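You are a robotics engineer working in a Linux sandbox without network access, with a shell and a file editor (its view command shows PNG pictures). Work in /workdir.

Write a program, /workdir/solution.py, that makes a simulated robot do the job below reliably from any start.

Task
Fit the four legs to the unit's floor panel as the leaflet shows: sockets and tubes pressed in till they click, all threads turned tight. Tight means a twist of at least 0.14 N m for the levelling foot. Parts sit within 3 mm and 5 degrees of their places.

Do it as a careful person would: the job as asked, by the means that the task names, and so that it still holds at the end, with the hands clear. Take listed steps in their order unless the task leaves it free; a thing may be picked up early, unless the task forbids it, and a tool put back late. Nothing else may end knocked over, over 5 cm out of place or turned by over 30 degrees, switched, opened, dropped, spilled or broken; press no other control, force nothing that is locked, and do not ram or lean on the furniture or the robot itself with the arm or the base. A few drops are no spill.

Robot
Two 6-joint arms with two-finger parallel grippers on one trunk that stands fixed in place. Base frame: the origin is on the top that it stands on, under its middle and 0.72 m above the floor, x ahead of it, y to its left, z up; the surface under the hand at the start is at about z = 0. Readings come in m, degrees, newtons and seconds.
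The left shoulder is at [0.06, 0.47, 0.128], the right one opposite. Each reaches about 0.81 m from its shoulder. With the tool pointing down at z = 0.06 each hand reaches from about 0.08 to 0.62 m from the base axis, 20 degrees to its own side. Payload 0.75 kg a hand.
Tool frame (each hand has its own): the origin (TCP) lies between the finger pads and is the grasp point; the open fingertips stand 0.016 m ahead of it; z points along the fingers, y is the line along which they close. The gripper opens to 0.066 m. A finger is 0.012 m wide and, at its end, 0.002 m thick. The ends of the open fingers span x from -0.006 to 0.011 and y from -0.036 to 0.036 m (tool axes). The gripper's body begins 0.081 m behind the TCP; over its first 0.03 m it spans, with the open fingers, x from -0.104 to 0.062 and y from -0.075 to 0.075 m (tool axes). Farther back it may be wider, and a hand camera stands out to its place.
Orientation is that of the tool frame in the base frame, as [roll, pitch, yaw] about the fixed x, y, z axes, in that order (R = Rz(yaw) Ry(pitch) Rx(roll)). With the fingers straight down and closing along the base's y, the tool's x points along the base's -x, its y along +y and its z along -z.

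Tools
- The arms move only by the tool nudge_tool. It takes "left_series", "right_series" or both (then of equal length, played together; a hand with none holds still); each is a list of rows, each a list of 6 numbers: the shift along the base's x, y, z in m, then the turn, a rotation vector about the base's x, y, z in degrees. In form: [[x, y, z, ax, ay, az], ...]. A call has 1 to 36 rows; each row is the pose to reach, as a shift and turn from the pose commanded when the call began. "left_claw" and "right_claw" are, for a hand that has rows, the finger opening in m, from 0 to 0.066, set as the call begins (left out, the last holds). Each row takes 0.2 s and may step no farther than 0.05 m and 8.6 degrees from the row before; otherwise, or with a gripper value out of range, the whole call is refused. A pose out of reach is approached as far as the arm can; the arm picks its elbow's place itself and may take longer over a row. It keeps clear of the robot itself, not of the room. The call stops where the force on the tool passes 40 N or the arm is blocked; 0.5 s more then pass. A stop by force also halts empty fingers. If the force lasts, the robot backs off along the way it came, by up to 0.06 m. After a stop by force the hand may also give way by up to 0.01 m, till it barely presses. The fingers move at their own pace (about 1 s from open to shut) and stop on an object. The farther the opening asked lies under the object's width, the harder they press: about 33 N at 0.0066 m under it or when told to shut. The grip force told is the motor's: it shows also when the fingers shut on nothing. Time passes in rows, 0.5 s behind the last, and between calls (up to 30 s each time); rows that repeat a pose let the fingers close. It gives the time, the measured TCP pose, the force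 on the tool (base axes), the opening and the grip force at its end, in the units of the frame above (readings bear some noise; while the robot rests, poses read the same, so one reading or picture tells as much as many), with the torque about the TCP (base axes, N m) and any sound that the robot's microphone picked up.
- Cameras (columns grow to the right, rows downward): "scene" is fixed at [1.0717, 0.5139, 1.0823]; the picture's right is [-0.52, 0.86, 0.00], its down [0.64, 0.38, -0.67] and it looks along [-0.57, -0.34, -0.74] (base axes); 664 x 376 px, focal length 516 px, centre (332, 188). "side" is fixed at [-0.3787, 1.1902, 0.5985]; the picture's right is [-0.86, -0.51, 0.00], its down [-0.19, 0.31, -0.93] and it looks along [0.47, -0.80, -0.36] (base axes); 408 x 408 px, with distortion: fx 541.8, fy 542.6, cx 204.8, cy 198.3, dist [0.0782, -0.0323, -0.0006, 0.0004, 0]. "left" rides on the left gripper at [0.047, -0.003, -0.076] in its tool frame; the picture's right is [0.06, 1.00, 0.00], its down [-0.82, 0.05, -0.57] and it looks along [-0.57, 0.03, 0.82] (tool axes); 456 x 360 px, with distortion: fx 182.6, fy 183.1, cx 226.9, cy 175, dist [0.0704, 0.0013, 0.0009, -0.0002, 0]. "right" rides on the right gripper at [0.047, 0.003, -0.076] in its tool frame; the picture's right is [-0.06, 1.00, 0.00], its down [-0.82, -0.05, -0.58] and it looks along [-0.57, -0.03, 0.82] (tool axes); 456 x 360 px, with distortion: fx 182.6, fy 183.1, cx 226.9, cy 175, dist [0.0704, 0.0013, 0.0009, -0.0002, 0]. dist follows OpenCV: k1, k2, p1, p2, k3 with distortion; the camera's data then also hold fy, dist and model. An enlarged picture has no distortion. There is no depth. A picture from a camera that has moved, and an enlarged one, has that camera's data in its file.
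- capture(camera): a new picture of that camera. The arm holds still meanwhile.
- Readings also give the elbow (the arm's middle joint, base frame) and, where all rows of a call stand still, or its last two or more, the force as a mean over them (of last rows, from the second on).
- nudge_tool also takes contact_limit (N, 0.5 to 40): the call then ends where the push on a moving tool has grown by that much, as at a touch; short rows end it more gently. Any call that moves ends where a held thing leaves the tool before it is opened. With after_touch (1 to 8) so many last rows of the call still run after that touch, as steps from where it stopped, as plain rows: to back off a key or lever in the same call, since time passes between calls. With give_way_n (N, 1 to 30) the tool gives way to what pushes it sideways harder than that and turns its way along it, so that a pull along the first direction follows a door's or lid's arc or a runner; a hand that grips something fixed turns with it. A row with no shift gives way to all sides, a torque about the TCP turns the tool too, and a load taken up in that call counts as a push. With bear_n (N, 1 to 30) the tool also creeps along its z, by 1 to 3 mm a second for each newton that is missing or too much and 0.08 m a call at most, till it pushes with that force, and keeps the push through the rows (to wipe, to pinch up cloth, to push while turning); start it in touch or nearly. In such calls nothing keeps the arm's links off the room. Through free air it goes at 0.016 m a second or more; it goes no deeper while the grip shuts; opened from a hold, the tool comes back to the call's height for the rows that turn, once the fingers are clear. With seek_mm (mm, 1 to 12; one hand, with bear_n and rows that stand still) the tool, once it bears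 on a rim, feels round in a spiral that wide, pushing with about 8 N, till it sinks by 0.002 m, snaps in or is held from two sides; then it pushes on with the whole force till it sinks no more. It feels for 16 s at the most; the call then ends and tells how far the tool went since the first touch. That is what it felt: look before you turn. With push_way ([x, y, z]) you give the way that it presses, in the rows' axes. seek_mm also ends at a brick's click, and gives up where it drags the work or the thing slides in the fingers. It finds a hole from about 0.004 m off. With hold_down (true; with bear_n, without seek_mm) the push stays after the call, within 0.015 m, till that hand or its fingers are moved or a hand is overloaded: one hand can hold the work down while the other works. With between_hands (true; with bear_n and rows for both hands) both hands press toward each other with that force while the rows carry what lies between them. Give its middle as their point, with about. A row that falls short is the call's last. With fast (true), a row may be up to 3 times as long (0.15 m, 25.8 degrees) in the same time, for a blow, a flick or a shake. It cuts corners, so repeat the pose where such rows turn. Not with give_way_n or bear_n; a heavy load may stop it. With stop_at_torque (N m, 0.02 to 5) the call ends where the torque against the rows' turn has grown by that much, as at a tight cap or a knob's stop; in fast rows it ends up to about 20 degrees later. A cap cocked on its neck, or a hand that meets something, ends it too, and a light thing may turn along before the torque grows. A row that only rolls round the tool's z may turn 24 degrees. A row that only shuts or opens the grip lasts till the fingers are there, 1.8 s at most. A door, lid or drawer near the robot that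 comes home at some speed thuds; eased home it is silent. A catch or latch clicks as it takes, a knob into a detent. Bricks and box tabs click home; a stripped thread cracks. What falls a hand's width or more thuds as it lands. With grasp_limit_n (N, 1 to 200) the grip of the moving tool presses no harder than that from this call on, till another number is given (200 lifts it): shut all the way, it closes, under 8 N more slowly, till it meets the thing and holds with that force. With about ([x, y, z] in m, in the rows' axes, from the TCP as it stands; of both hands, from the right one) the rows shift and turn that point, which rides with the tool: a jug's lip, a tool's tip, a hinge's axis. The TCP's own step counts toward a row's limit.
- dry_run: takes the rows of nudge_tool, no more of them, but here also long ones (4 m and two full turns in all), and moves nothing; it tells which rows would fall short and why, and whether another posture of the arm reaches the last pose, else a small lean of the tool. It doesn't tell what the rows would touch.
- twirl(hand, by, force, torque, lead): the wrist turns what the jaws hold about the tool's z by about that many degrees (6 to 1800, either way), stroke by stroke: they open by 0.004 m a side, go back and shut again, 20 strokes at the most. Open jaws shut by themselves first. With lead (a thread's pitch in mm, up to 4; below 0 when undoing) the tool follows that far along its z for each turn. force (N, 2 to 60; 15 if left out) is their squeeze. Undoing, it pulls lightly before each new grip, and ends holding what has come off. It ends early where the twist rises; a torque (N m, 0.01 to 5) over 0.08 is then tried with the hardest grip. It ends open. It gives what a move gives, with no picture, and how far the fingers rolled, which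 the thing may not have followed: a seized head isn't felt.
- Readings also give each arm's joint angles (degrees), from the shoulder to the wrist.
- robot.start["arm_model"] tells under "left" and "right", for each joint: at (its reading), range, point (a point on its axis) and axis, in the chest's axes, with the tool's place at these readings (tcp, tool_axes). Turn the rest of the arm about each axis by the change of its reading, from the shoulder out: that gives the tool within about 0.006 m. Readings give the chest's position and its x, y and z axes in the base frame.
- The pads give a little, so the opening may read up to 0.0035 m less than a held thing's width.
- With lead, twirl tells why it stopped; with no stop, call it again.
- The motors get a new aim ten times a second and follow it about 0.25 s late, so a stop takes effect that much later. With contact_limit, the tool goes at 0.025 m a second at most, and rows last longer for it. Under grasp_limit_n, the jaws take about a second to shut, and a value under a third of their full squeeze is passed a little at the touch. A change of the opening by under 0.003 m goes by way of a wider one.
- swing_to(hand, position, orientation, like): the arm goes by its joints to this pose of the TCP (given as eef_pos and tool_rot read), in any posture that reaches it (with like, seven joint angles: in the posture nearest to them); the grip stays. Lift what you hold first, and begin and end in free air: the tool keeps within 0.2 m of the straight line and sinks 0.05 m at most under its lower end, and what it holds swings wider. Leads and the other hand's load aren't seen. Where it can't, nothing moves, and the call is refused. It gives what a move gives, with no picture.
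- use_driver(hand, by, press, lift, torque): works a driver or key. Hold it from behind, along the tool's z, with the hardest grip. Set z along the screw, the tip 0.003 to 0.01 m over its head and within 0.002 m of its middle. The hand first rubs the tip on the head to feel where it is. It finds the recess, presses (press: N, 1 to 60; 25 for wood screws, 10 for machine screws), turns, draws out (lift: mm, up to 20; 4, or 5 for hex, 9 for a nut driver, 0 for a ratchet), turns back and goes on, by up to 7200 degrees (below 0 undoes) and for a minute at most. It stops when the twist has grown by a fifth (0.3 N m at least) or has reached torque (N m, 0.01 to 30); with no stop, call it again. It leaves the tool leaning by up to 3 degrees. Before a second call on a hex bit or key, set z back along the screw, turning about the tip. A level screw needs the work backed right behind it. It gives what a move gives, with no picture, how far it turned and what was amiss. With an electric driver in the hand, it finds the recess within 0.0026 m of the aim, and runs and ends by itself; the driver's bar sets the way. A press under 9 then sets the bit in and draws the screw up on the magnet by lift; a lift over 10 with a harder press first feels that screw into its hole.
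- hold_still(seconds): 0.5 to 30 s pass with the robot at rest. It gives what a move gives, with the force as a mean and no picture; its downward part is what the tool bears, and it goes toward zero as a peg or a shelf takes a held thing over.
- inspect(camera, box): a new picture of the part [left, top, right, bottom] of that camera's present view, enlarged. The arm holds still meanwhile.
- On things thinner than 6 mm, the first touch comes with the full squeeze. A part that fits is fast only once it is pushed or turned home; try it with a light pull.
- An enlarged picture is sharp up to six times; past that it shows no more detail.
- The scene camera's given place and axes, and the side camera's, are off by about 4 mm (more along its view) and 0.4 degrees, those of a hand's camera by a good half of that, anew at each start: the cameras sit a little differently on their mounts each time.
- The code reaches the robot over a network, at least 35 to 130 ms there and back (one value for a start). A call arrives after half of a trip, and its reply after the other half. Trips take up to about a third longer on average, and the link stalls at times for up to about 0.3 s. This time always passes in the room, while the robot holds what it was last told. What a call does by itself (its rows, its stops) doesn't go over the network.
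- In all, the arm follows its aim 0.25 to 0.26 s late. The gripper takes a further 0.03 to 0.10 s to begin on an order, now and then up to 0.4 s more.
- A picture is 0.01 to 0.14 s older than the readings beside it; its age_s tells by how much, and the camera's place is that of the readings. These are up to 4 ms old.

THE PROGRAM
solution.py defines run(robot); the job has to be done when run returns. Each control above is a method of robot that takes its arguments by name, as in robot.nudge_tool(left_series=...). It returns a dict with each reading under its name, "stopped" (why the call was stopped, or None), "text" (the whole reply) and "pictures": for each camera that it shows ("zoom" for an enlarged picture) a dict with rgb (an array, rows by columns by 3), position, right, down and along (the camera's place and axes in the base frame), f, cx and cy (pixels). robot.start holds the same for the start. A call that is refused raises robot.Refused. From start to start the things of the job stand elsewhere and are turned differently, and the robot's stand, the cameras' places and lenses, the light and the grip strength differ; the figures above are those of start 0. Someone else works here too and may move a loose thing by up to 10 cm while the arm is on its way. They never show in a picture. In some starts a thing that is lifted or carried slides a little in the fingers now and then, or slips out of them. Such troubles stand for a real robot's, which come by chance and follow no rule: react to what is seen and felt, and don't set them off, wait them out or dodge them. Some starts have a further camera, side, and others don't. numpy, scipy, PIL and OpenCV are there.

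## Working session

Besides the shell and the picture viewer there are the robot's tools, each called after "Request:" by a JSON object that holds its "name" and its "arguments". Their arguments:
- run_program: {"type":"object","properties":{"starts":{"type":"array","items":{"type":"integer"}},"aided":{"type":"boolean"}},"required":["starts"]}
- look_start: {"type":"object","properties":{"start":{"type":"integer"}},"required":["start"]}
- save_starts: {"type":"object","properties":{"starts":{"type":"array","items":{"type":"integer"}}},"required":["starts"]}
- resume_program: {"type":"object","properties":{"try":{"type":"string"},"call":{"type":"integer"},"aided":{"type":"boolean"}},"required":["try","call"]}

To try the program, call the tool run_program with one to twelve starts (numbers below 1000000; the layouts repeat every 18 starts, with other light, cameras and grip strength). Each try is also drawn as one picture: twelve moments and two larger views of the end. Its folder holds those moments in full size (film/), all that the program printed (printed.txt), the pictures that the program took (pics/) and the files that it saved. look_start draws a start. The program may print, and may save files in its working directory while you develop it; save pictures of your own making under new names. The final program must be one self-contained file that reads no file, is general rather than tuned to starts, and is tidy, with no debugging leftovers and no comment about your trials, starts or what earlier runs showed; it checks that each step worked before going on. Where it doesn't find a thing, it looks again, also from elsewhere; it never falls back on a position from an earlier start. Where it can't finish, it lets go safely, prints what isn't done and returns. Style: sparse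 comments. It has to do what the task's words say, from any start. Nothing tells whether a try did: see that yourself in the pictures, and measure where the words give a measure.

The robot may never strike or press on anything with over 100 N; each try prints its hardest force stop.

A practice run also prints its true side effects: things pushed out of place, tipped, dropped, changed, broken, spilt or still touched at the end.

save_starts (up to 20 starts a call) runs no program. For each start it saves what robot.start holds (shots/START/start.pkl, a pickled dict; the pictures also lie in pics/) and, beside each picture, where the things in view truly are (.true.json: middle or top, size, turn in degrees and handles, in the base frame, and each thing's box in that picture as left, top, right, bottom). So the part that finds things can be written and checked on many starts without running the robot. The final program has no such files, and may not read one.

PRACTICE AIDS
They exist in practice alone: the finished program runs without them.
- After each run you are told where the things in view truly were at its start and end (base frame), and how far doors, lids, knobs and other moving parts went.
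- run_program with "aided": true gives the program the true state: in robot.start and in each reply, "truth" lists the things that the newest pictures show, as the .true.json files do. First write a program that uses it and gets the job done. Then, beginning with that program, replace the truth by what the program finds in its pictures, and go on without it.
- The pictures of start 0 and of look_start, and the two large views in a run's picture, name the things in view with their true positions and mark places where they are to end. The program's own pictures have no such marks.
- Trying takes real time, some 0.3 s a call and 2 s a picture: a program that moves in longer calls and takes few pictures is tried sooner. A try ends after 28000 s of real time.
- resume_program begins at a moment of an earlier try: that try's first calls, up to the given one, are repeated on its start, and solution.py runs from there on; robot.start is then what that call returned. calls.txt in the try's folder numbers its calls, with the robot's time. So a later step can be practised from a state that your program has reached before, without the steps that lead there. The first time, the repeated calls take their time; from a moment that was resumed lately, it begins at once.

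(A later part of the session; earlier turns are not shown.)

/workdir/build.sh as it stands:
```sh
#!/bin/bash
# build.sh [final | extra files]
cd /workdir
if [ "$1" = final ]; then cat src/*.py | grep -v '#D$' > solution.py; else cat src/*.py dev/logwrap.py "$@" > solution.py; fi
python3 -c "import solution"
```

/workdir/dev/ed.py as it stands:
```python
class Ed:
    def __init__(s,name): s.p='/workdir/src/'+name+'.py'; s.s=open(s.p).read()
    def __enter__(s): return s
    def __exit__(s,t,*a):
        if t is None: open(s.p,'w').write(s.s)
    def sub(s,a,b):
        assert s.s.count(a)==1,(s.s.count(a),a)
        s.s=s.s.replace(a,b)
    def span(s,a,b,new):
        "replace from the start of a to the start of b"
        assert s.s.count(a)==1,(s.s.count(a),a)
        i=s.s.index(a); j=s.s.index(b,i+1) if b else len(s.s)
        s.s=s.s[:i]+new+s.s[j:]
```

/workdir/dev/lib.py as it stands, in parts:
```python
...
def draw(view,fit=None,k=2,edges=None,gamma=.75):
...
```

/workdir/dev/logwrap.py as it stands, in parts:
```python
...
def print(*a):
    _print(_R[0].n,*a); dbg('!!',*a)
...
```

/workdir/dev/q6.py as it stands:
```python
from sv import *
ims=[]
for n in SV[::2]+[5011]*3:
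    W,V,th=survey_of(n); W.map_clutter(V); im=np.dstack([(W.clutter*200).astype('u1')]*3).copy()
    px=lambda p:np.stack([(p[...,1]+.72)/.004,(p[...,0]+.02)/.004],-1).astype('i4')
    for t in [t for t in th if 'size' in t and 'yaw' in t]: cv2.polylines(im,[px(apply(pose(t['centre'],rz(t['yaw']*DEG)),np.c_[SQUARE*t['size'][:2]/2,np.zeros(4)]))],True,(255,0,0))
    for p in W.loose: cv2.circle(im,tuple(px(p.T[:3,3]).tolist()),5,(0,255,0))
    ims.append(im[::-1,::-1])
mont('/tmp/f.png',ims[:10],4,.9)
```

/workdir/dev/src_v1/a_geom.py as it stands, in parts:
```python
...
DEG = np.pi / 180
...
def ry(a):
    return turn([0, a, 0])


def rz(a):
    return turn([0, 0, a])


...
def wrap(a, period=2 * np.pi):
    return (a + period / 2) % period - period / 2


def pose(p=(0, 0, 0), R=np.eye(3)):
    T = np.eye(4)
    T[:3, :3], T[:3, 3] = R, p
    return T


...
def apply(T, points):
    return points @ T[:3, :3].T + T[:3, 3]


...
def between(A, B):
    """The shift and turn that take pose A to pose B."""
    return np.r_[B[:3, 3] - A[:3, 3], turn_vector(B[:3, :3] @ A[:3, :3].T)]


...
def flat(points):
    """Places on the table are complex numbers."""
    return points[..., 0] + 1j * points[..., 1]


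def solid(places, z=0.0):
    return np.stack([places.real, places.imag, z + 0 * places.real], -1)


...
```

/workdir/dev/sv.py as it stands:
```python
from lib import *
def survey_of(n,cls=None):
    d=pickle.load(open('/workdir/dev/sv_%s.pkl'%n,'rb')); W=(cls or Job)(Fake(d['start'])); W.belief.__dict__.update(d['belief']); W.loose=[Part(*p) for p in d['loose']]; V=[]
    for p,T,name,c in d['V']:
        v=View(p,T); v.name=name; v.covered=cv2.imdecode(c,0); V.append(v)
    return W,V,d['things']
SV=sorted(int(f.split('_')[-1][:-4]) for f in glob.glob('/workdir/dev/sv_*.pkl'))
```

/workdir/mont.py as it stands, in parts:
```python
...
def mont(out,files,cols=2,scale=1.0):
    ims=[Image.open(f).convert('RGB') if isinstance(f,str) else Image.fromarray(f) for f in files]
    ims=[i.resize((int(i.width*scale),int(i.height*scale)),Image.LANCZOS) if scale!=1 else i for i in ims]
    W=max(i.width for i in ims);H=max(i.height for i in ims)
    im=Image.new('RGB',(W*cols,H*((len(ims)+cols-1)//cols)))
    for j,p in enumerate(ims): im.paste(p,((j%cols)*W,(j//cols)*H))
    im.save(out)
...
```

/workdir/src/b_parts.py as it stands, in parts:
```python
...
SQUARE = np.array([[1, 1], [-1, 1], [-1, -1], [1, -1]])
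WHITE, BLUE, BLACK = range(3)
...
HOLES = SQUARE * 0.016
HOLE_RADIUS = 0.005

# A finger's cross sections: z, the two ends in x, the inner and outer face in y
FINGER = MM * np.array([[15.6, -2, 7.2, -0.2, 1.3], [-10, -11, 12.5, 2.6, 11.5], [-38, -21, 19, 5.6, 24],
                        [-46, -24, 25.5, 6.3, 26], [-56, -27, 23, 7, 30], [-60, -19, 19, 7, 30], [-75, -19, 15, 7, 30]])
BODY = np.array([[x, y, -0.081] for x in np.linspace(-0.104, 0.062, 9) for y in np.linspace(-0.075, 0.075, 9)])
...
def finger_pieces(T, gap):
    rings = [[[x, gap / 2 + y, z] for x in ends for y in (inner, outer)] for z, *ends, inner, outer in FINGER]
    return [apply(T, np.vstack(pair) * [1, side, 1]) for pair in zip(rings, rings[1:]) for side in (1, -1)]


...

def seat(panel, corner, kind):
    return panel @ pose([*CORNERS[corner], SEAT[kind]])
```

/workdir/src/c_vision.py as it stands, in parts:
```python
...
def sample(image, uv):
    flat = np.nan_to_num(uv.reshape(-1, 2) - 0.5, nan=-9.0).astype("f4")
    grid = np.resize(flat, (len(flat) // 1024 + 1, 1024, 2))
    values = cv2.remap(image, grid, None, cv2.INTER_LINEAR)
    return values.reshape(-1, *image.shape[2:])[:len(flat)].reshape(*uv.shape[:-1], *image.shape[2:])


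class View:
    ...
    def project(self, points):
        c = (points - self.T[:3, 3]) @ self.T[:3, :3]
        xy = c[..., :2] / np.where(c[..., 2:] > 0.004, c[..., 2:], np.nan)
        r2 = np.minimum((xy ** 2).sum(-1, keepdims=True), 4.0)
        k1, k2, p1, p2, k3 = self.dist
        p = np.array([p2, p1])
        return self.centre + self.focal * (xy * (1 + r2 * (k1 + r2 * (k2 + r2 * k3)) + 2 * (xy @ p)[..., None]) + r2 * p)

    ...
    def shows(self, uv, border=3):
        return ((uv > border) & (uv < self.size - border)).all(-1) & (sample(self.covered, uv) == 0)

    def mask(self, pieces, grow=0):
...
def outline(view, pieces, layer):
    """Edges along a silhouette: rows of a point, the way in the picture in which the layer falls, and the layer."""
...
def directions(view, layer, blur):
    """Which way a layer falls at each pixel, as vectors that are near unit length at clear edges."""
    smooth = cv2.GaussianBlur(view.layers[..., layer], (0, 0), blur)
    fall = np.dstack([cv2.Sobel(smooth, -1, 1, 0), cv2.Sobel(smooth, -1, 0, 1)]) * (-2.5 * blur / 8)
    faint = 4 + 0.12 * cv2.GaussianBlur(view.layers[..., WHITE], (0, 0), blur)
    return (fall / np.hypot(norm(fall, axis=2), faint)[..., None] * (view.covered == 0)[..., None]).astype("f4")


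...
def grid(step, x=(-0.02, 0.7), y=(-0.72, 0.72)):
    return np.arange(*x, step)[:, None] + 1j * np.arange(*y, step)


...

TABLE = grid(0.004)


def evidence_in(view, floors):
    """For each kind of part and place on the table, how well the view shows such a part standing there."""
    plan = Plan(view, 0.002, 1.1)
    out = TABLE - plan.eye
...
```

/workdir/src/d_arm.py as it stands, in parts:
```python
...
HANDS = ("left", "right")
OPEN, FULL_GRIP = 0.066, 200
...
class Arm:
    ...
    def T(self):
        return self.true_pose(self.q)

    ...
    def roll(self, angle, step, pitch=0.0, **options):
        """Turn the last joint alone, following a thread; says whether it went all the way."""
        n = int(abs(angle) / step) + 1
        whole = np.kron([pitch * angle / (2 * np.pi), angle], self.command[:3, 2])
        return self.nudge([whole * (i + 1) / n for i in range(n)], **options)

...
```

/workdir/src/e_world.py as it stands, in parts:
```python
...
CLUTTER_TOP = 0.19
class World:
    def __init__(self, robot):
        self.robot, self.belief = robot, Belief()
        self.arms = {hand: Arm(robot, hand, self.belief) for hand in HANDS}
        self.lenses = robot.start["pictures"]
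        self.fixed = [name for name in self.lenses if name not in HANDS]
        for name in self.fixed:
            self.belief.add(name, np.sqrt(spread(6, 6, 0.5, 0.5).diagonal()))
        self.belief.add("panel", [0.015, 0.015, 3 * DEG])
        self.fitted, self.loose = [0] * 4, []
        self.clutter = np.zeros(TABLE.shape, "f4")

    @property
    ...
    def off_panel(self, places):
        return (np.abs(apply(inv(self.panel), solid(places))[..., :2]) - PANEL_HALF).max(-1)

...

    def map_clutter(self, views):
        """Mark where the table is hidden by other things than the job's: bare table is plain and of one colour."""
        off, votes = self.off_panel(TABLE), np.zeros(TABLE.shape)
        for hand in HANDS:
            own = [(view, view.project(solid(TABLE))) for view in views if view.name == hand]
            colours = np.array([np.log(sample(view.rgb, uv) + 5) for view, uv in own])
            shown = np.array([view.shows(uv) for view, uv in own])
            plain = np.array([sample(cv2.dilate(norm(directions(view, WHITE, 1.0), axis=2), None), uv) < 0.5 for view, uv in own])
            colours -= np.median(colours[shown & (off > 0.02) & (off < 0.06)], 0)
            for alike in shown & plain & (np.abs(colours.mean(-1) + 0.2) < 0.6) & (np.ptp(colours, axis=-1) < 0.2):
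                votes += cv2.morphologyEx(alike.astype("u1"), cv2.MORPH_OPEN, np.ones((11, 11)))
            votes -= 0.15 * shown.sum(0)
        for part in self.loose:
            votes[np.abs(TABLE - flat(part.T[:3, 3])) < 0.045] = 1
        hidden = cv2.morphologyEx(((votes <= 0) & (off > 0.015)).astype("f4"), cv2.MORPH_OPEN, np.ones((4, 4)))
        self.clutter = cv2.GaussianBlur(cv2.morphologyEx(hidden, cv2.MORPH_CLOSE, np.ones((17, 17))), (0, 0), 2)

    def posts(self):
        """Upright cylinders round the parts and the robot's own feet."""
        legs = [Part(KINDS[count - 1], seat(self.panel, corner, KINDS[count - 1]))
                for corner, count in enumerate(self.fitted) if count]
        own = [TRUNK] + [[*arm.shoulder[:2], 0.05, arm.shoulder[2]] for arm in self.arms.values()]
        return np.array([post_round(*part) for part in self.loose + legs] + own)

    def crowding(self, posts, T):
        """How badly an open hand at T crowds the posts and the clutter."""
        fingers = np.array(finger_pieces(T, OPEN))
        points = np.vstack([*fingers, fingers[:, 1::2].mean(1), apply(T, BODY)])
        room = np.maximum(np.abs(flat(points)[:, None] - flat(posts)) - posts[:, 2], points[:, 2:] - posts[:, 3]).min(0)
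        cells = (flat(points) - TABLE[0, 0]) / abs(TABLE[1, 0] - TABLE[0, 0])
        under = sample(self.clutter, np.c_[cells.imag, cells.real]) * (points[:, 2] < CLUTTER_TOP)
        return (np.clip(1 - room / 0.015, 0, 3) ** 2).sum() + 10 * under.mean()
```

```bash
cd /workdir && ./build.sh && cd dev && cat lib.py dl.py && python3 q6.py
```

```text
import glob
from dl import *
exec(''.join(open(f).read() for f in sorted(glob.glob('/workdir/src/*.py'))))
class Fake:
    Refused=RuntimeError
    def __init__(s,start): s.start=start
def draw(view,fit=None,k=2,edges=None,gamma=.75):
    im=cv2.resize((255*(view.rgb/255)**gamma).astype('u1'),None,fx=k,fy=k,interpolation=cv2.INTER_CUBIC)
    cs,_=cv2.findContours(cv2.resize(view.covered,None,fx=k,fy=k),cv2.RETR_LIST,cv2.CHAIN_APPROX_NONE); cv2.drawContours(im,cs,-1,(255,0,255),1)
    def dots(uv,m):
        for a,o in zip(uv,m):
            if np.isfinite(a).all() and abs(a).max()<3000: cv2.circle(im,tuple(int(v) for v in a*k),1,(0,255,0) if o else (255,0,0),-1)
    if fit is not None and hasattr(fit,'uv'): dots(fit.uv,fit.matched)
    if edges is not None: dots(view.project(edges[:,:3]),np.ones(len(edges)))
    return im
_init=Fit.__init__
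def _fi(s,view,*a,**k):
    _init(s,view,*a,**k)
    if hasattr(s,'edges'): s.uv=view.project(s.edges[:,:3])
Fit.__init__=_fi
U=np.array([1e3]*3+[180/np.pi]*3)
class Replay:
    Refused=RuntimeError
    def __init__(s,L): s.L=L; s.start=L[0][2]; s.n=0
    def __getattr__(s,name):
        def g(**kw):
            s.n+=1; nm,k,r=s.L[s.n]
            assert nm==name,(s.n,nm,name)
            if 'refused' in r: raise RuntimeError(r['refused'])
            return r
        return g
def views_of(d,upto=10**9):
    L=load(d); W=World(Fake(L[0][2])); V=[W.view_of(c,p) for c,p in L[0][2]['pictures'].items()]; W.spot_panel(V); V=[]
    for n,(name,kw,r) in enumerate(L[1:upto],1):
        if name in('nudge_tool','swing_to') and 'refused' not in r:
            for h in HANDS:
                if h+'_series' in kw or kw.get('hand')==h: W.arms[h].read(r)
        if name=='capture':
            v=W.view_of(kw['camera'],r['pictures'][kw['camera']]); v.good=W.sight_panel(v).good; v.n=n; V.append(v)
    return W,V,L
dbg=print
import pickle, glob, json, os, numpy as np, cv2, sys
from PIL import Image
from scipy.spatial.transform import Rotation as Rot
sys.path.insert(0,'/workdir')
from mont import mont
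np.set_printoptions(precision=3,suppress=True,linewidth=170)
class Lazy(dict):
    def __missing__(s,k):
        if k=='rgb': return np.array(Image.open(s['file']).convert('RGB'))
        raise KeyError(k)
def rundir(n):
    return sorted(glob.glob('/workdir/runs/%03d_*'%n))[0] if isinstance(n,int) else n
def load(n):
    d=rundir(n)
    L=pickle.load(open(d+'/log.pkl','rb'))
    fs=sorted([f for f in glob.glob(d+'/pics/*.png') if not os.path.basename(f).startswith('000_')],key=lambda f:int(os.path.basename(f).split('_')[0]))
    need=sum(len(r['pictures']) for _,_,r in L[1:])
    if need!=len(fs): print('warning: pictures',need,len(fs))
    fs=fs[max(0,len(fs)-need):]
    i=0
    for j,(name,kw,r) in enumerate(L):
        for c in r['pictures']:
            p=r['pictures'][c]=Lazy(r['pictures'][c])
            if j==0: p['file']=d+'/pics/000_%s.png'%c
            elif i<len(fs): p['file']=fs[i]; i+=1
    return L
def proj(p,X):
    d=np.asarray(X)-p['position']
    z=d@p['along']; x=(d@p['right'])/z; y=(d@p['down'])/z
    if 'dist' in p:
        k1,k2,p1,p2,k3=p['dist']; r2=x*x+y*y; s=1+k1*r2+k2*r2*r2
        x,y=x*s+2*p1*x*y+p2*(r2+2*x*x),y*s+p1*(r2+2*y*y)+2*p2*x*y
    return np.stack([p['cx']+p['f']*x,p['cy']+p.get('fy',p['f'])*y],-1)
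def truth(i):
    T={}
    for f in sorted(glob.glob(f'/workdir/shots/{i}/pics/*.true.json')):
        for t in json.load(open(f))['things']: T[(t['name'],tuple(t['centre']))]=t
    return list(T.values())
def shot(i): return pickle.load(open(f'/workdir/shots/{i}/start.pkl','rb'))
```

View /workdir/start0/pics/000_scene.png

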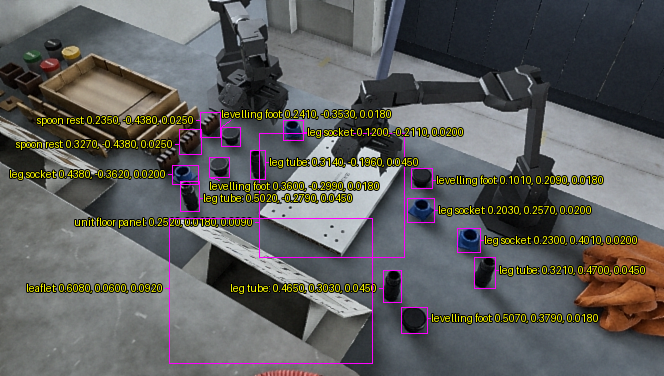

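View /tmp/f.png

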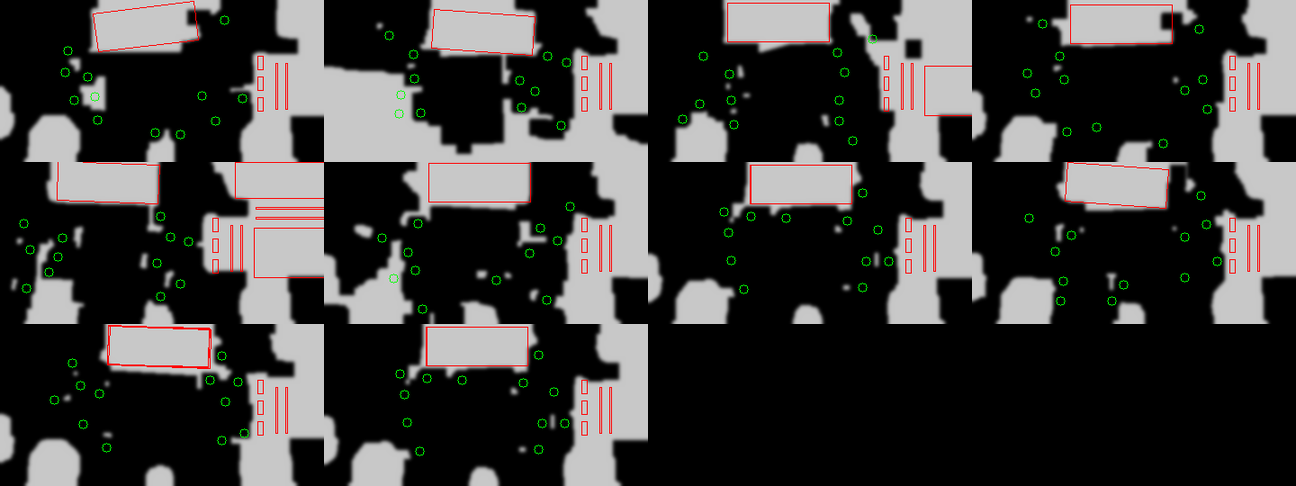

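```bash
cd /workdir/dev && cat > q7.py <<'EOF'
from sv import *
def lookup(raster, places):
    cells = (places - TABLE[0, 0]) / abs(TABLE[1, 0] - TABLE[0, 0]) + 0.5 + 0.5j
    return sample(raster.astype("f4"), np.stack([cells.imag, cells.real], -1))
def carve(self, views, neg=0.15, k=9):
    off, levels = self.off_panel(TABLE), np.arange(0, 0.2, 0.02)
    votes = np.zeros((len(levels), *TABLE.shape))
    for hand in HANDS:
        own = [(view, view.project(solid(TABLE))) for view in views if view.name == hand]
        colours = np.array([np.log(sample(view.rgb, uv) + 5) for view, uv in own])
        shown = np.array([view.shows(uv) for view, uv in own])
        plain = np.array([sample(cv2.dilate(norm(directions(view, WHITE, 1.0), axis=2), None), uv) < 0.5 for view, uv in own])
        colours -= np.median(colours[shown & (off > 0.02) & (off < 0.06)], 0)
        alike = shown & plain & (np.abs(colours.mean(-1) + 0.2) < 0.6) & (np.ptp(colours, axis=-1) < 0.2)
        for (view, _), a, s in zip(own, alike, shown):
            bare = cv2.morphologyEx(a.astype("u1"), cv2.MORPH_OPEN, np.ones((k, k))) | s & (off < 0.01)
            eye = view.T[:3, 3]
            votes += lookup(bare - neg * s, flat(eye) + (TABLE - flat(eye)) * eye[2] / (eye[2] - levels[:, None, None]))
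    h = 0.02 * (np.cumsum(votes > 0.3, 0) == 0).sum(0).astype('f4')
    return h
if __name__=='__main__':
  ims=[]
  for n in SV[::2]+[5011]*3:
    W,V,th=survey_of(n); h=carve(W,V); im=cv2.applyColorMap((h/.2*255).astype('u1'),cv2.COLORMAP_VIRIDIS)[...,::-1].copy()
    px=lambda p:np.stack([(p[...,1]+.72)/.004,(p[...,0]+.02)/.004],-1).astype('i4')
    for t in [t for t in th if 'size' in t and 'yaw' in t]: cv2.polylines(im,[px(apply(pose(t['centre'],rz(t['yaw']*DEG)),np.c_[SQUARE*t['size'][:2]/2,np.zeros(4)]))],True,(255,0,0))
    for p in W.loose: cv2.circle(im,tuple(px(p.T[:3,3]).tolist()),5,(255,255,255))
    ims.append(im[::-1,::-1])
  mont('/tmp/f.png',ims[:10],3,1.2)
EOF
time python3 q7.py
```

```text
real	0m10.364s
user	0m10.276s
sys	0m0.531s
```

View /tmp/f.png

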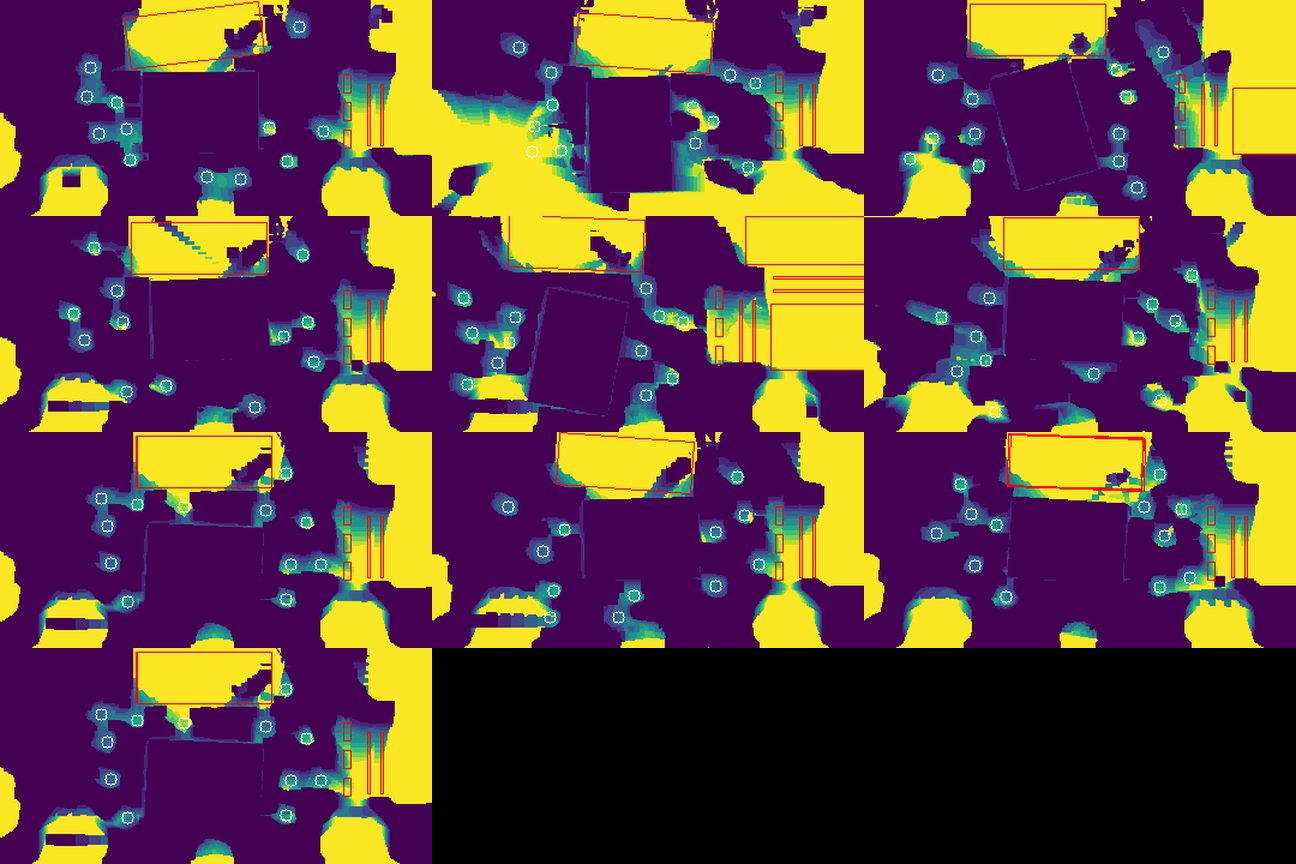

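```bash
cd /workdir/dev && cat > q8.py <<'EOF'
from sv import *
print(SV[::2])
W,V,th=survey_of(SV[2])
mont('/tmp/f.png',[v.rgb.astype('u1') for v in V[:20:2]],4,.7)
EOF
python3 q8.py
```

```text
[20, 24, 27, 30, 1012, 3007, 5011, 7015, 9016]
```

View /tmp/f.png

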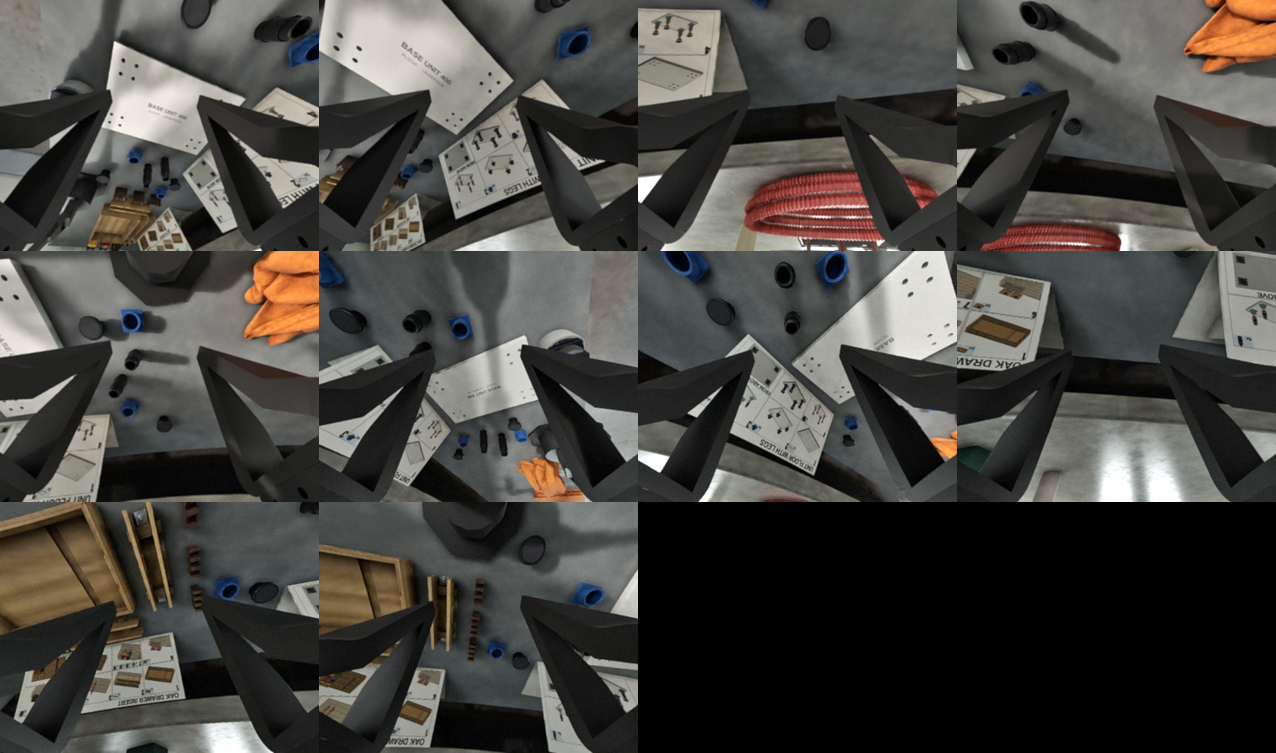

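```bash
cd /workdir/dev && cat > q7.py <<'EOF'
from sv import *
def clutter(self, views, neg=0.2, k=7):
    off, votes = self.off_panel(TABLE), np.zeros(TABLE.shape)
    for hand in HANDS:
        own = [(view, view.project(solid(TABLE))) for view in views if view.name == hand]
        colours = np.array([np.log(sample(view.rgb, uv) + 5) for view, uv in own])
        shown = np.array([view.shows(uv) for view, uv in own])
        colours -= np.median(colours[shown & (off > 0.02) & (off < 0.06)], 0)
        for (view, uv), colour, seen in zip(own, colours, shown):
            plain = seen & (sample(cv2.dilate(norm(directions(view, WHITE, 1.0), axis=2), None), uv) < 0.5)
            patches = cv2.connectedComponents(cv2.morphologyEx(plain.astype("u1"), cv2.MORPH_OPEN, np.ones((k, k))))[1]
            alike = (np.abs(colour.mean(-1) + 0.2) < 0.5) & (np.ptp(colour, axis=-1) < 0.2)
            bare = np.bincount(patches.ravel(), alike.ravel() - 0.2) > 0
            votes += (bare[patches] & (patches > 0)) - neg * seen
    for part in self.loose:
        votes[np.abs(TABLE - flat(part.T[:3, 3])) < 0.045] = 1
    hidden = cv2.morphologyEx(((votes <= 0) & (off > 0.015)).astype("f4"), cv2.MORPH_OPEN, np.ones((5, 5)))
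    hidden = cv2.morphologyEx(hidden, cv2.MORPH_CLOSE, np.ones((15, 15)))
    h=0*hidden
    for i in range(1,len(h)): h[i]=hidden[i]*np.clip(h[i-1]+0.0043,0.02,0.2)
    return h
if __name__=='__main__':
  ims=[]
  for n in SV:
    W,V,th=survey_of(n); h=clutter(W,V); im=cv2.applyColorMap((h/.2*255).astype('u1'),cv2.COLORMAP_VIRIDIS)[...,::-1].copy()
    px=lambda p:np.stack([(p[...,1]+.72)/.004,(p[...,0]+.02)/.004],-1).astype('i4')
    for t in [t for t in th if 'size' in t and 'yaw' in t]: cv2.polylines(im,[px(apply(pose(t['centre'],rz(t['yaw']*DEG)),np.c_[SQUARE*t['size'][:2]/2,np.zeros(4)]))],True,(255,0,0))
    for p in W.loose: cv2.circle(im,tuple(px(p.T[:3,3]).tolist()),5,(255,255,255))
    ims.append(im[::-1,::-1])
  mont('/tmp/f.png',ims,4,.9)
EOF
time python3 q7.py
```

```text
real	0m11.107s
user	0m11.032s
sys	0m0.164s
```

View /tmp/f.png

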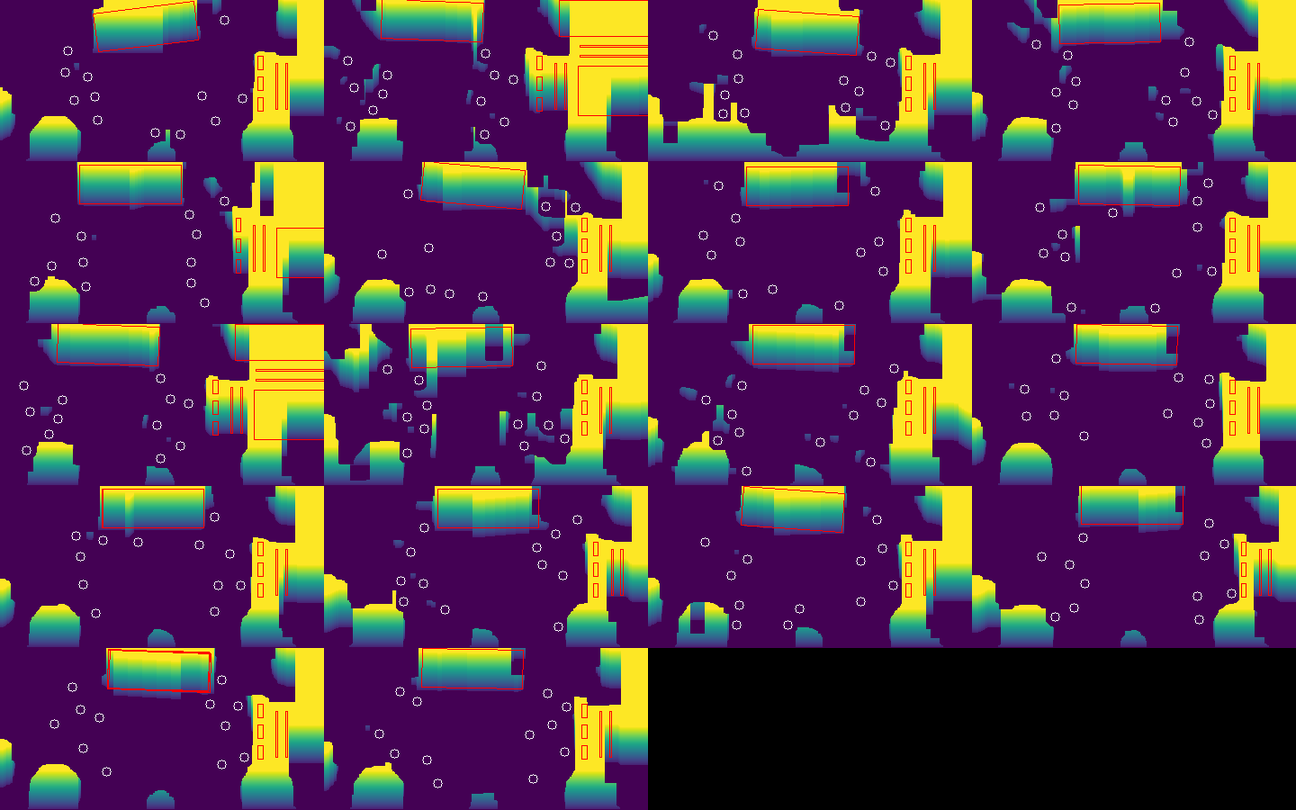

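```bash
cd /workdir/dev && python3 - <<'EOF'
from ed import Ed
with Ed('e_world') as e:
    e.span('    def map_clutter','    def posts','''    def map_clutter(self, views):
        """Mark where other things than the job's hide the table, which shows as plain patches of one colour."""
        off, votes = self.off_panel(TABLE), np.zeros(TABLE.shape)
        for hand in HANDS:
            own = [(view, view.project(solid(TABLE))) for view in views if view.name == hand]
            colours = np.array([np.log(sample(view.rgb, uv) + 5) for view, uv in own])
            shown = np.array([view.shows(uv) for view, uv in own])
            colours -= np.median(colours[shown & (off > 0.02) & (off < 0.06)], 0)
            for (view, uv), colour, seen in zip(own, colours, shown):
                plain = seen & (sample(cv2.dilate(norm(directions(view, WHITE, 1.0), axis=2), None), uv) < 0.5)
                patches = cv2.connectedComponents(opened(plain, 7))[1]
                alike = (np.abs(colour.mean(-1) + 0.2) < 0.5) & (np.ptp(colour, axis=-1) < 0.2)
                bare = np.bincount(patches.ravel(), alike.ravel() - 0.2) > 0
                votes += (bare[patches] & (patches > 0)) - 0.2 * seen
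        for part in self.loose:
            votes[np.abs(TABLE - flat(part.T[:3, 3])) < 0.045] = 1
        self.clutter = cv2.GaussianBlur(opened((votes <= 0) & (off > 0.015), 5).astype("f4"), (0, 0), 2)
        self.leaflet = leaflet_in(self.clutter)

''')
    e.sub('''        self.clutter = np.zeros(TABLE.shape, "f4")
''','''        self.clutter = self.leaflet = None
''')
    e.span('    def crowding','','''    def crowding(self, posts, T):
        """How badly an open hand at T crowds the posts, the leaflet and the clutter."""
        fingers = np.array(finger_pieces(T, OPEN))
        points = np.vstack([*fingers, fingers[:, 1::2].mean(1), apply(T, BODY)])
        room = np.maximum(np.abs(flat(points)[:, None] - flat(posts)) - posts[:, 2], points[:, 2:] - posts[:, 3]).min(0)
        room = np.r_[room, off_leaflet(apply(inv(self.leaflet), points)).min()]
        cells = (flat(points) - TABLE[0, 0]) / CELL
        under = sample(self.clutter, np.c_[cells.imag, cells.real]) * (points[:, 2] < CLUTTER_TOP)
        return (np.clip(1 - room / 0.015, 0, 3) ** 2).sum() + 5 * under.mean()
''')
with Ed('c_vision') as e:
    e.sub('''



TABLE = grid(0.004)
''','''

CELL = 0.004
TABLE = grid(CELL)
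''')
    e.s+='''

def opened(mask, size):
    return cv2.morphologyEx(mask.astype("u1"), cv2.MORPH_OPEN, np.ones((size, size)))


def leaflet_in(clutter):
    """The pose at which the leaflet best covers the clutter, with bare table before and beside it."""
    trials = []
    for yaw in np.arange(-20, 21, 2) * DEG:
        local = grid(CELL, (-0.3, 0.3), (-0.3, 0.3)) * np.exp(-1j * yaw)
        out = np.maximum(-local.real, np.abs(local.imag) - LEAFLET_HALF)
        pattern = (2.0 * (out < 0) - (out < 0.04)) * (local.real < LEAFLET_DEPTH)
        score = cv2.filter2D(clutter - 0.5, -1, pattern, borderType=cv2.BORDER_CONSTANT)
        trials.append((score.max(), pose(solid(TABLE.flat[score.argmax()]), rz(yaw))))
    return max(trials, key=lambda trial: trial[0])[1]


'''
with Ed('b_parts') as e:
    e.sub('''HOLE_RADIUS = 0.005
''','''HOLE_RADIUS = 0.005
# The leaflet leans back from its lower edge
LEAFLET_HALF, LEAFLET_DEPTH, LEAFLET_SLOPE = 0.225, 0.172, 50 * DEG
''')
    e.sub('''def seat(''','''def off_leaflet(points):
    x, y, z = points.T
    return np.max([z * np.cos(LEAFLET_SLOPE) - x * np.sin(LEAFLET_SLOPE), np.abs(y) - LEAFLET_HALF, x - LEAFLET_DEPTH], 0)


def seat(''')
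EOF
cat > q7.py <<'EOF'
from sv import *
for n in SV:
    W,V,th=survey_of(n); W.map_clutter(V)
    t=min([t for t in th if 'leaflet' in t['name']],key=lambda t:abs(t['centre'][1]))
    yaw=wrap(t['yaw']*DEG,np.pi/2); T=pose([*t['centre'][:2],0],rz(yaw))@pose([-.086,0,0])
    print(n,n%18,t['size'],between(T,W.leaflet)*U)
EOF
python3 q7.py
```

```text
20 2 [0.45, 0.172, 0.184] [-15.641   3.481   0.      0.      0.      1.   ]
22 4 [0.45, 0.172, 0.184] [-9.052 -2.001  0.     0.     0.     2.   ]
24 6 [0.45, 0.172, 0.184] [-19.209  -6.999   0.      0.      0.      4.   ]
26 8 [0.45, 0.172, 0.184] [-14.013  45.501   0.      0.      0.      1.   ]
27 9 [0.45, 0.172, 0.184] [-9.  0.  0.  0.  0.  0.]
28 10 [0.45, 0.172, 0.184] [-18.327  11.505   0.      0.      0.     -1.   ]
30 12 [0.45, 0.172, 0.184] [-9. 15.  0.  0.  0.  0.]
33 15 [0.45, 0.172, 0.184] [-11.013  21.499   0.      0.      0.     -1.   ]
1012 4 [0.45, 0.172, 0.184] [-13.052  -2.001   0.      0.      0.      2.   ]
2006 8 [0.45, 0.172, 0.184] [-18.013   9.501   0.      0.      0.      1.   ]
3007 1 [0.45, 0.172, 0.184] [-24.  16.   0.   0.   0.   0.]
4001 5 [0.45, 0.172, 0.184] [-26.013  22.499   0.      0.      0.     -3.   ]
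5011 7 [0.45, 0.172, 0.184] [-11.  10.   0.   0.   0.   0.]
6005 11 [0.45, 0.172, 0.184] [-25.  34.   0.   0.   0.  -4.]
7015 13 [0.45, 0.172, 0.184] [-13.209  15.001   0.      0.      0.     -2.   ]
8006 14 [0.45, 0.172, 0.184] [-23.  16.   0.   0.   0.  -4.]
9016 16 [0.45, 0.172, 0.184] [-25.052  -8.001   0.      0.      0.      2.   ]
10008 0 [0.45, 0.172, 0.184] [-14.013  14.499   0.      0.      0.      1.   ]
```

```bash
cd /workdir/dev && cat > q7.py <<'EOF'
from sv import *
def leaflet_edges(view, T):
    board = np.array([[x, y, 0] for x in (0, 0.24) for y in (-LEAFLET_HALF, LEAFLET_HALF)])
    return outline(view, [apply(T @ pose(R=ry(-LEAFLET_SLOPE)), board)], WHITE)
ims=[]
for n in SV[:4]:
    W,V,th=survey_of(n); 
    t=min([t for t in th if 'leaflet' in t['name']],key=lambda t:abs(t['centre'][1]))
    yaw=wrap(t['yaw']*DEG,np.pi/2); T=pose([*t['centre'][:2],0],rz(yaw))@pose([-.086,0,0])
    for k in (3,13): ims.append(draw(V[k],edges=leaflet_edges(V[k],T)))
mont('/tmp/f.png',ims,3,.55)
EOF
python3 q7.py
```

```text
(no output)
```

View /tmp/f.png

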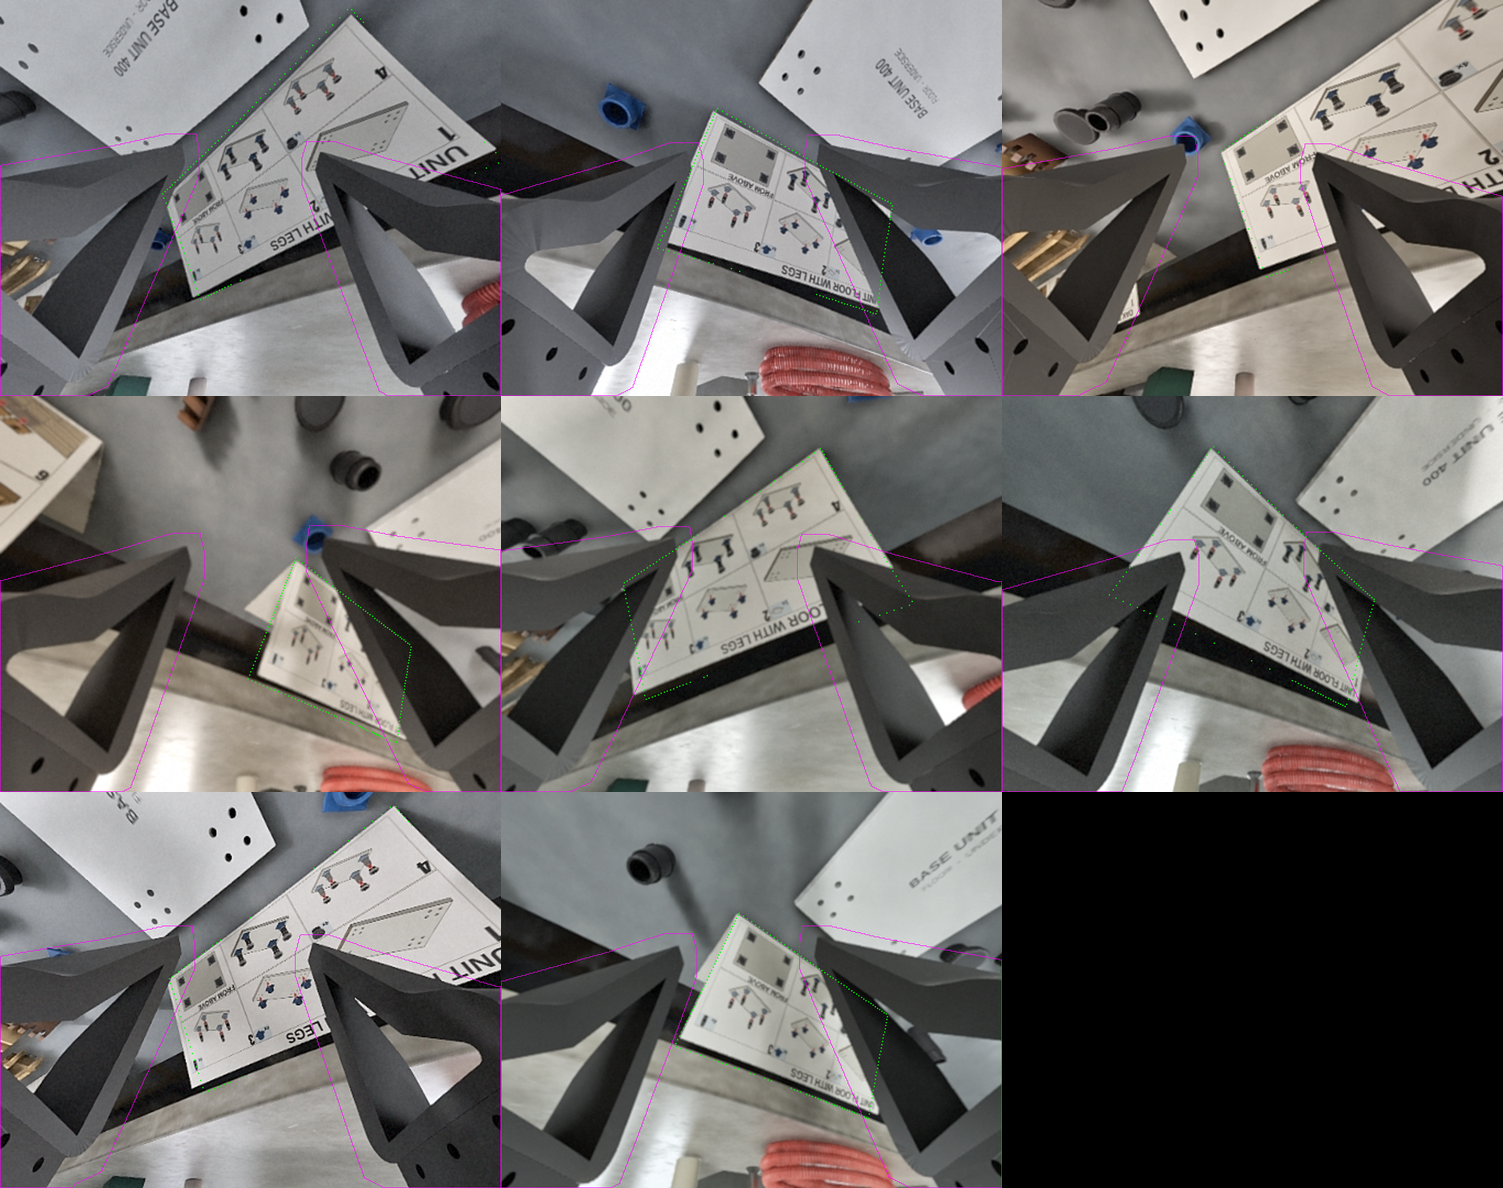

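```bash
cd /workdir/dev && cat > q7.py <<'EOF'
from sv import *
import time
def find_leaflet(views):
    """The pose at which the leaflet's borders best lie on the views' edges."""
    share = np.linspace(0.05, 0.95, 10)[:, None]
    length = LEAFLET_DEPTH / np.cos(LEAFLET_SLOPE)
    corners = np.c_[(SQUARE + [1, 0]) * [length / 2, LEAFLET_HALF], np.zeros(4)] @ ry(-LEAFLET_SLOPE).T
    points = np.vstack([a + share * (b - a) for a, b in zip(corners, np.roll(corners, -1, 0))]).reshape(4, -1, 3)
    rng = np.random.default_rng(0)
    X = rng.uniform([0.35, -0.3, -0.35], [0.7, 0.3, 0.35], (3000, 3))
    for blur in (8, 6, 4, 2.5, 1.5):
        world = solid(flat(X)[:, None, None] + np.exp(1j * X[:, 2, None, None]) * flat(points), points[..., 2])
        score = 0
        for view in views:
            uv = view.project(world)
            along = np.exp(-1j * np.angle(np.gradient(flat(uv), axis=2)))
            score += np.nansum(np.maximum((flat(sample(directions(view, WHITE, blur), uv)) * along).imag, 0) ** 3, (1, 2))
        best = X[np.argsort(-score)[:20]]
        X = np.repeat(best, 25, 0) + rng.normal(size=(500, 3)) * blur * [0.002, 0.002, 0.008]
    return pose([*best[0, :2], 0], rz(best[0, 2])),score.max()
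LEAFLET_DEPTH=.15
for n in SV:
    W,V,th=survey_of(n); t0=time.time()
    t=min([t for t in th if 'leaflet' in t['name']],key=lambda t:abs(t['centre'][1]))
    yaw=wrap(t['yaw']*DEG,np.pi/2); T=pose([*t['centre'][:2],0],rz(yaw))@pose([-.086,0,0])
    L,s=find_leaflet(V)
    print(n,n%18,between(T,L)*U,s,time.time()-t0)
EOF
python3 q7.py
```

```text
20 2 [ 4.483 -1.634  0.     0.     0.    -0.155] 139.18723274673758 0.8969743251800537
22 4 [-1.979  3.209  0.     0.     0.     0.569] 145.7326266405536 0.8641605377197266
24 6 [-2.196 -1.25   0.     0.     0.     0.623] 157.24849106144362 0.8752658367156982
26 8 [-1.78  -8.528  0.     0.     0.    -0.683] 128.92938875195472 0.8559608459472656
27 9 [-2.971  2.775  0.     0.     0.    -0.294] 149.02215750074276 0.8250687122344971
28 10 [-0.554 -2.92   0.     0.     0.    -0.14 ] 122.53303877920395 0.8383607864379883
30 12 [ 0.722 -2.118  0.     0.     0.     0.16 ] 136.7040985038041 0.8484125137329102
33 15 [-2.53   4.243  0.     0.     0.     0.178] 130.02487831076886 0.8362007141113281
1012 4 [-1.219  8.96   0.     0.     0.     0.849] 158.55204865979934 0.856330156326294
2006 8 [-1.518 -0.393  0.     0.     0.    -0.134] 135.49820711577183 0.8663208484649658
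3007 1 [-3.838  3.365  0.     0.     0.     0.131] 140.61668130063327 0.8409135341644287
4001 5 [-6.128  0.96   0.     0.     0.    -0.055] 138.53895205008044 0.8349924087524414
5011 7 [-6.532  2.605  0.     0.     0.     0.378] 129.90615747292838 0.8572463989257812
6005 11 [-1.898 -0.695  0.     0.     0.    -0.391] 126.47115149325181 0.85923171043396
7015 13 [ 3.823 -1.611  0.     0.     0.    -0.164] 137.2565193891617 0.8614239692687988
8006 14 [-7.475 -1.818  0.     0.     0.    -0.191] 108.47922807753768 0.8669013977050781
9016 16 [ 5.407  2.636  0.     0.     0.    -1.01 ] 146.6447142517527 0.849876880645752
10008 0 [-5.444  3.27   0.     0.     0.     0.065] 138.30289045210574 0.8447208404541016
```

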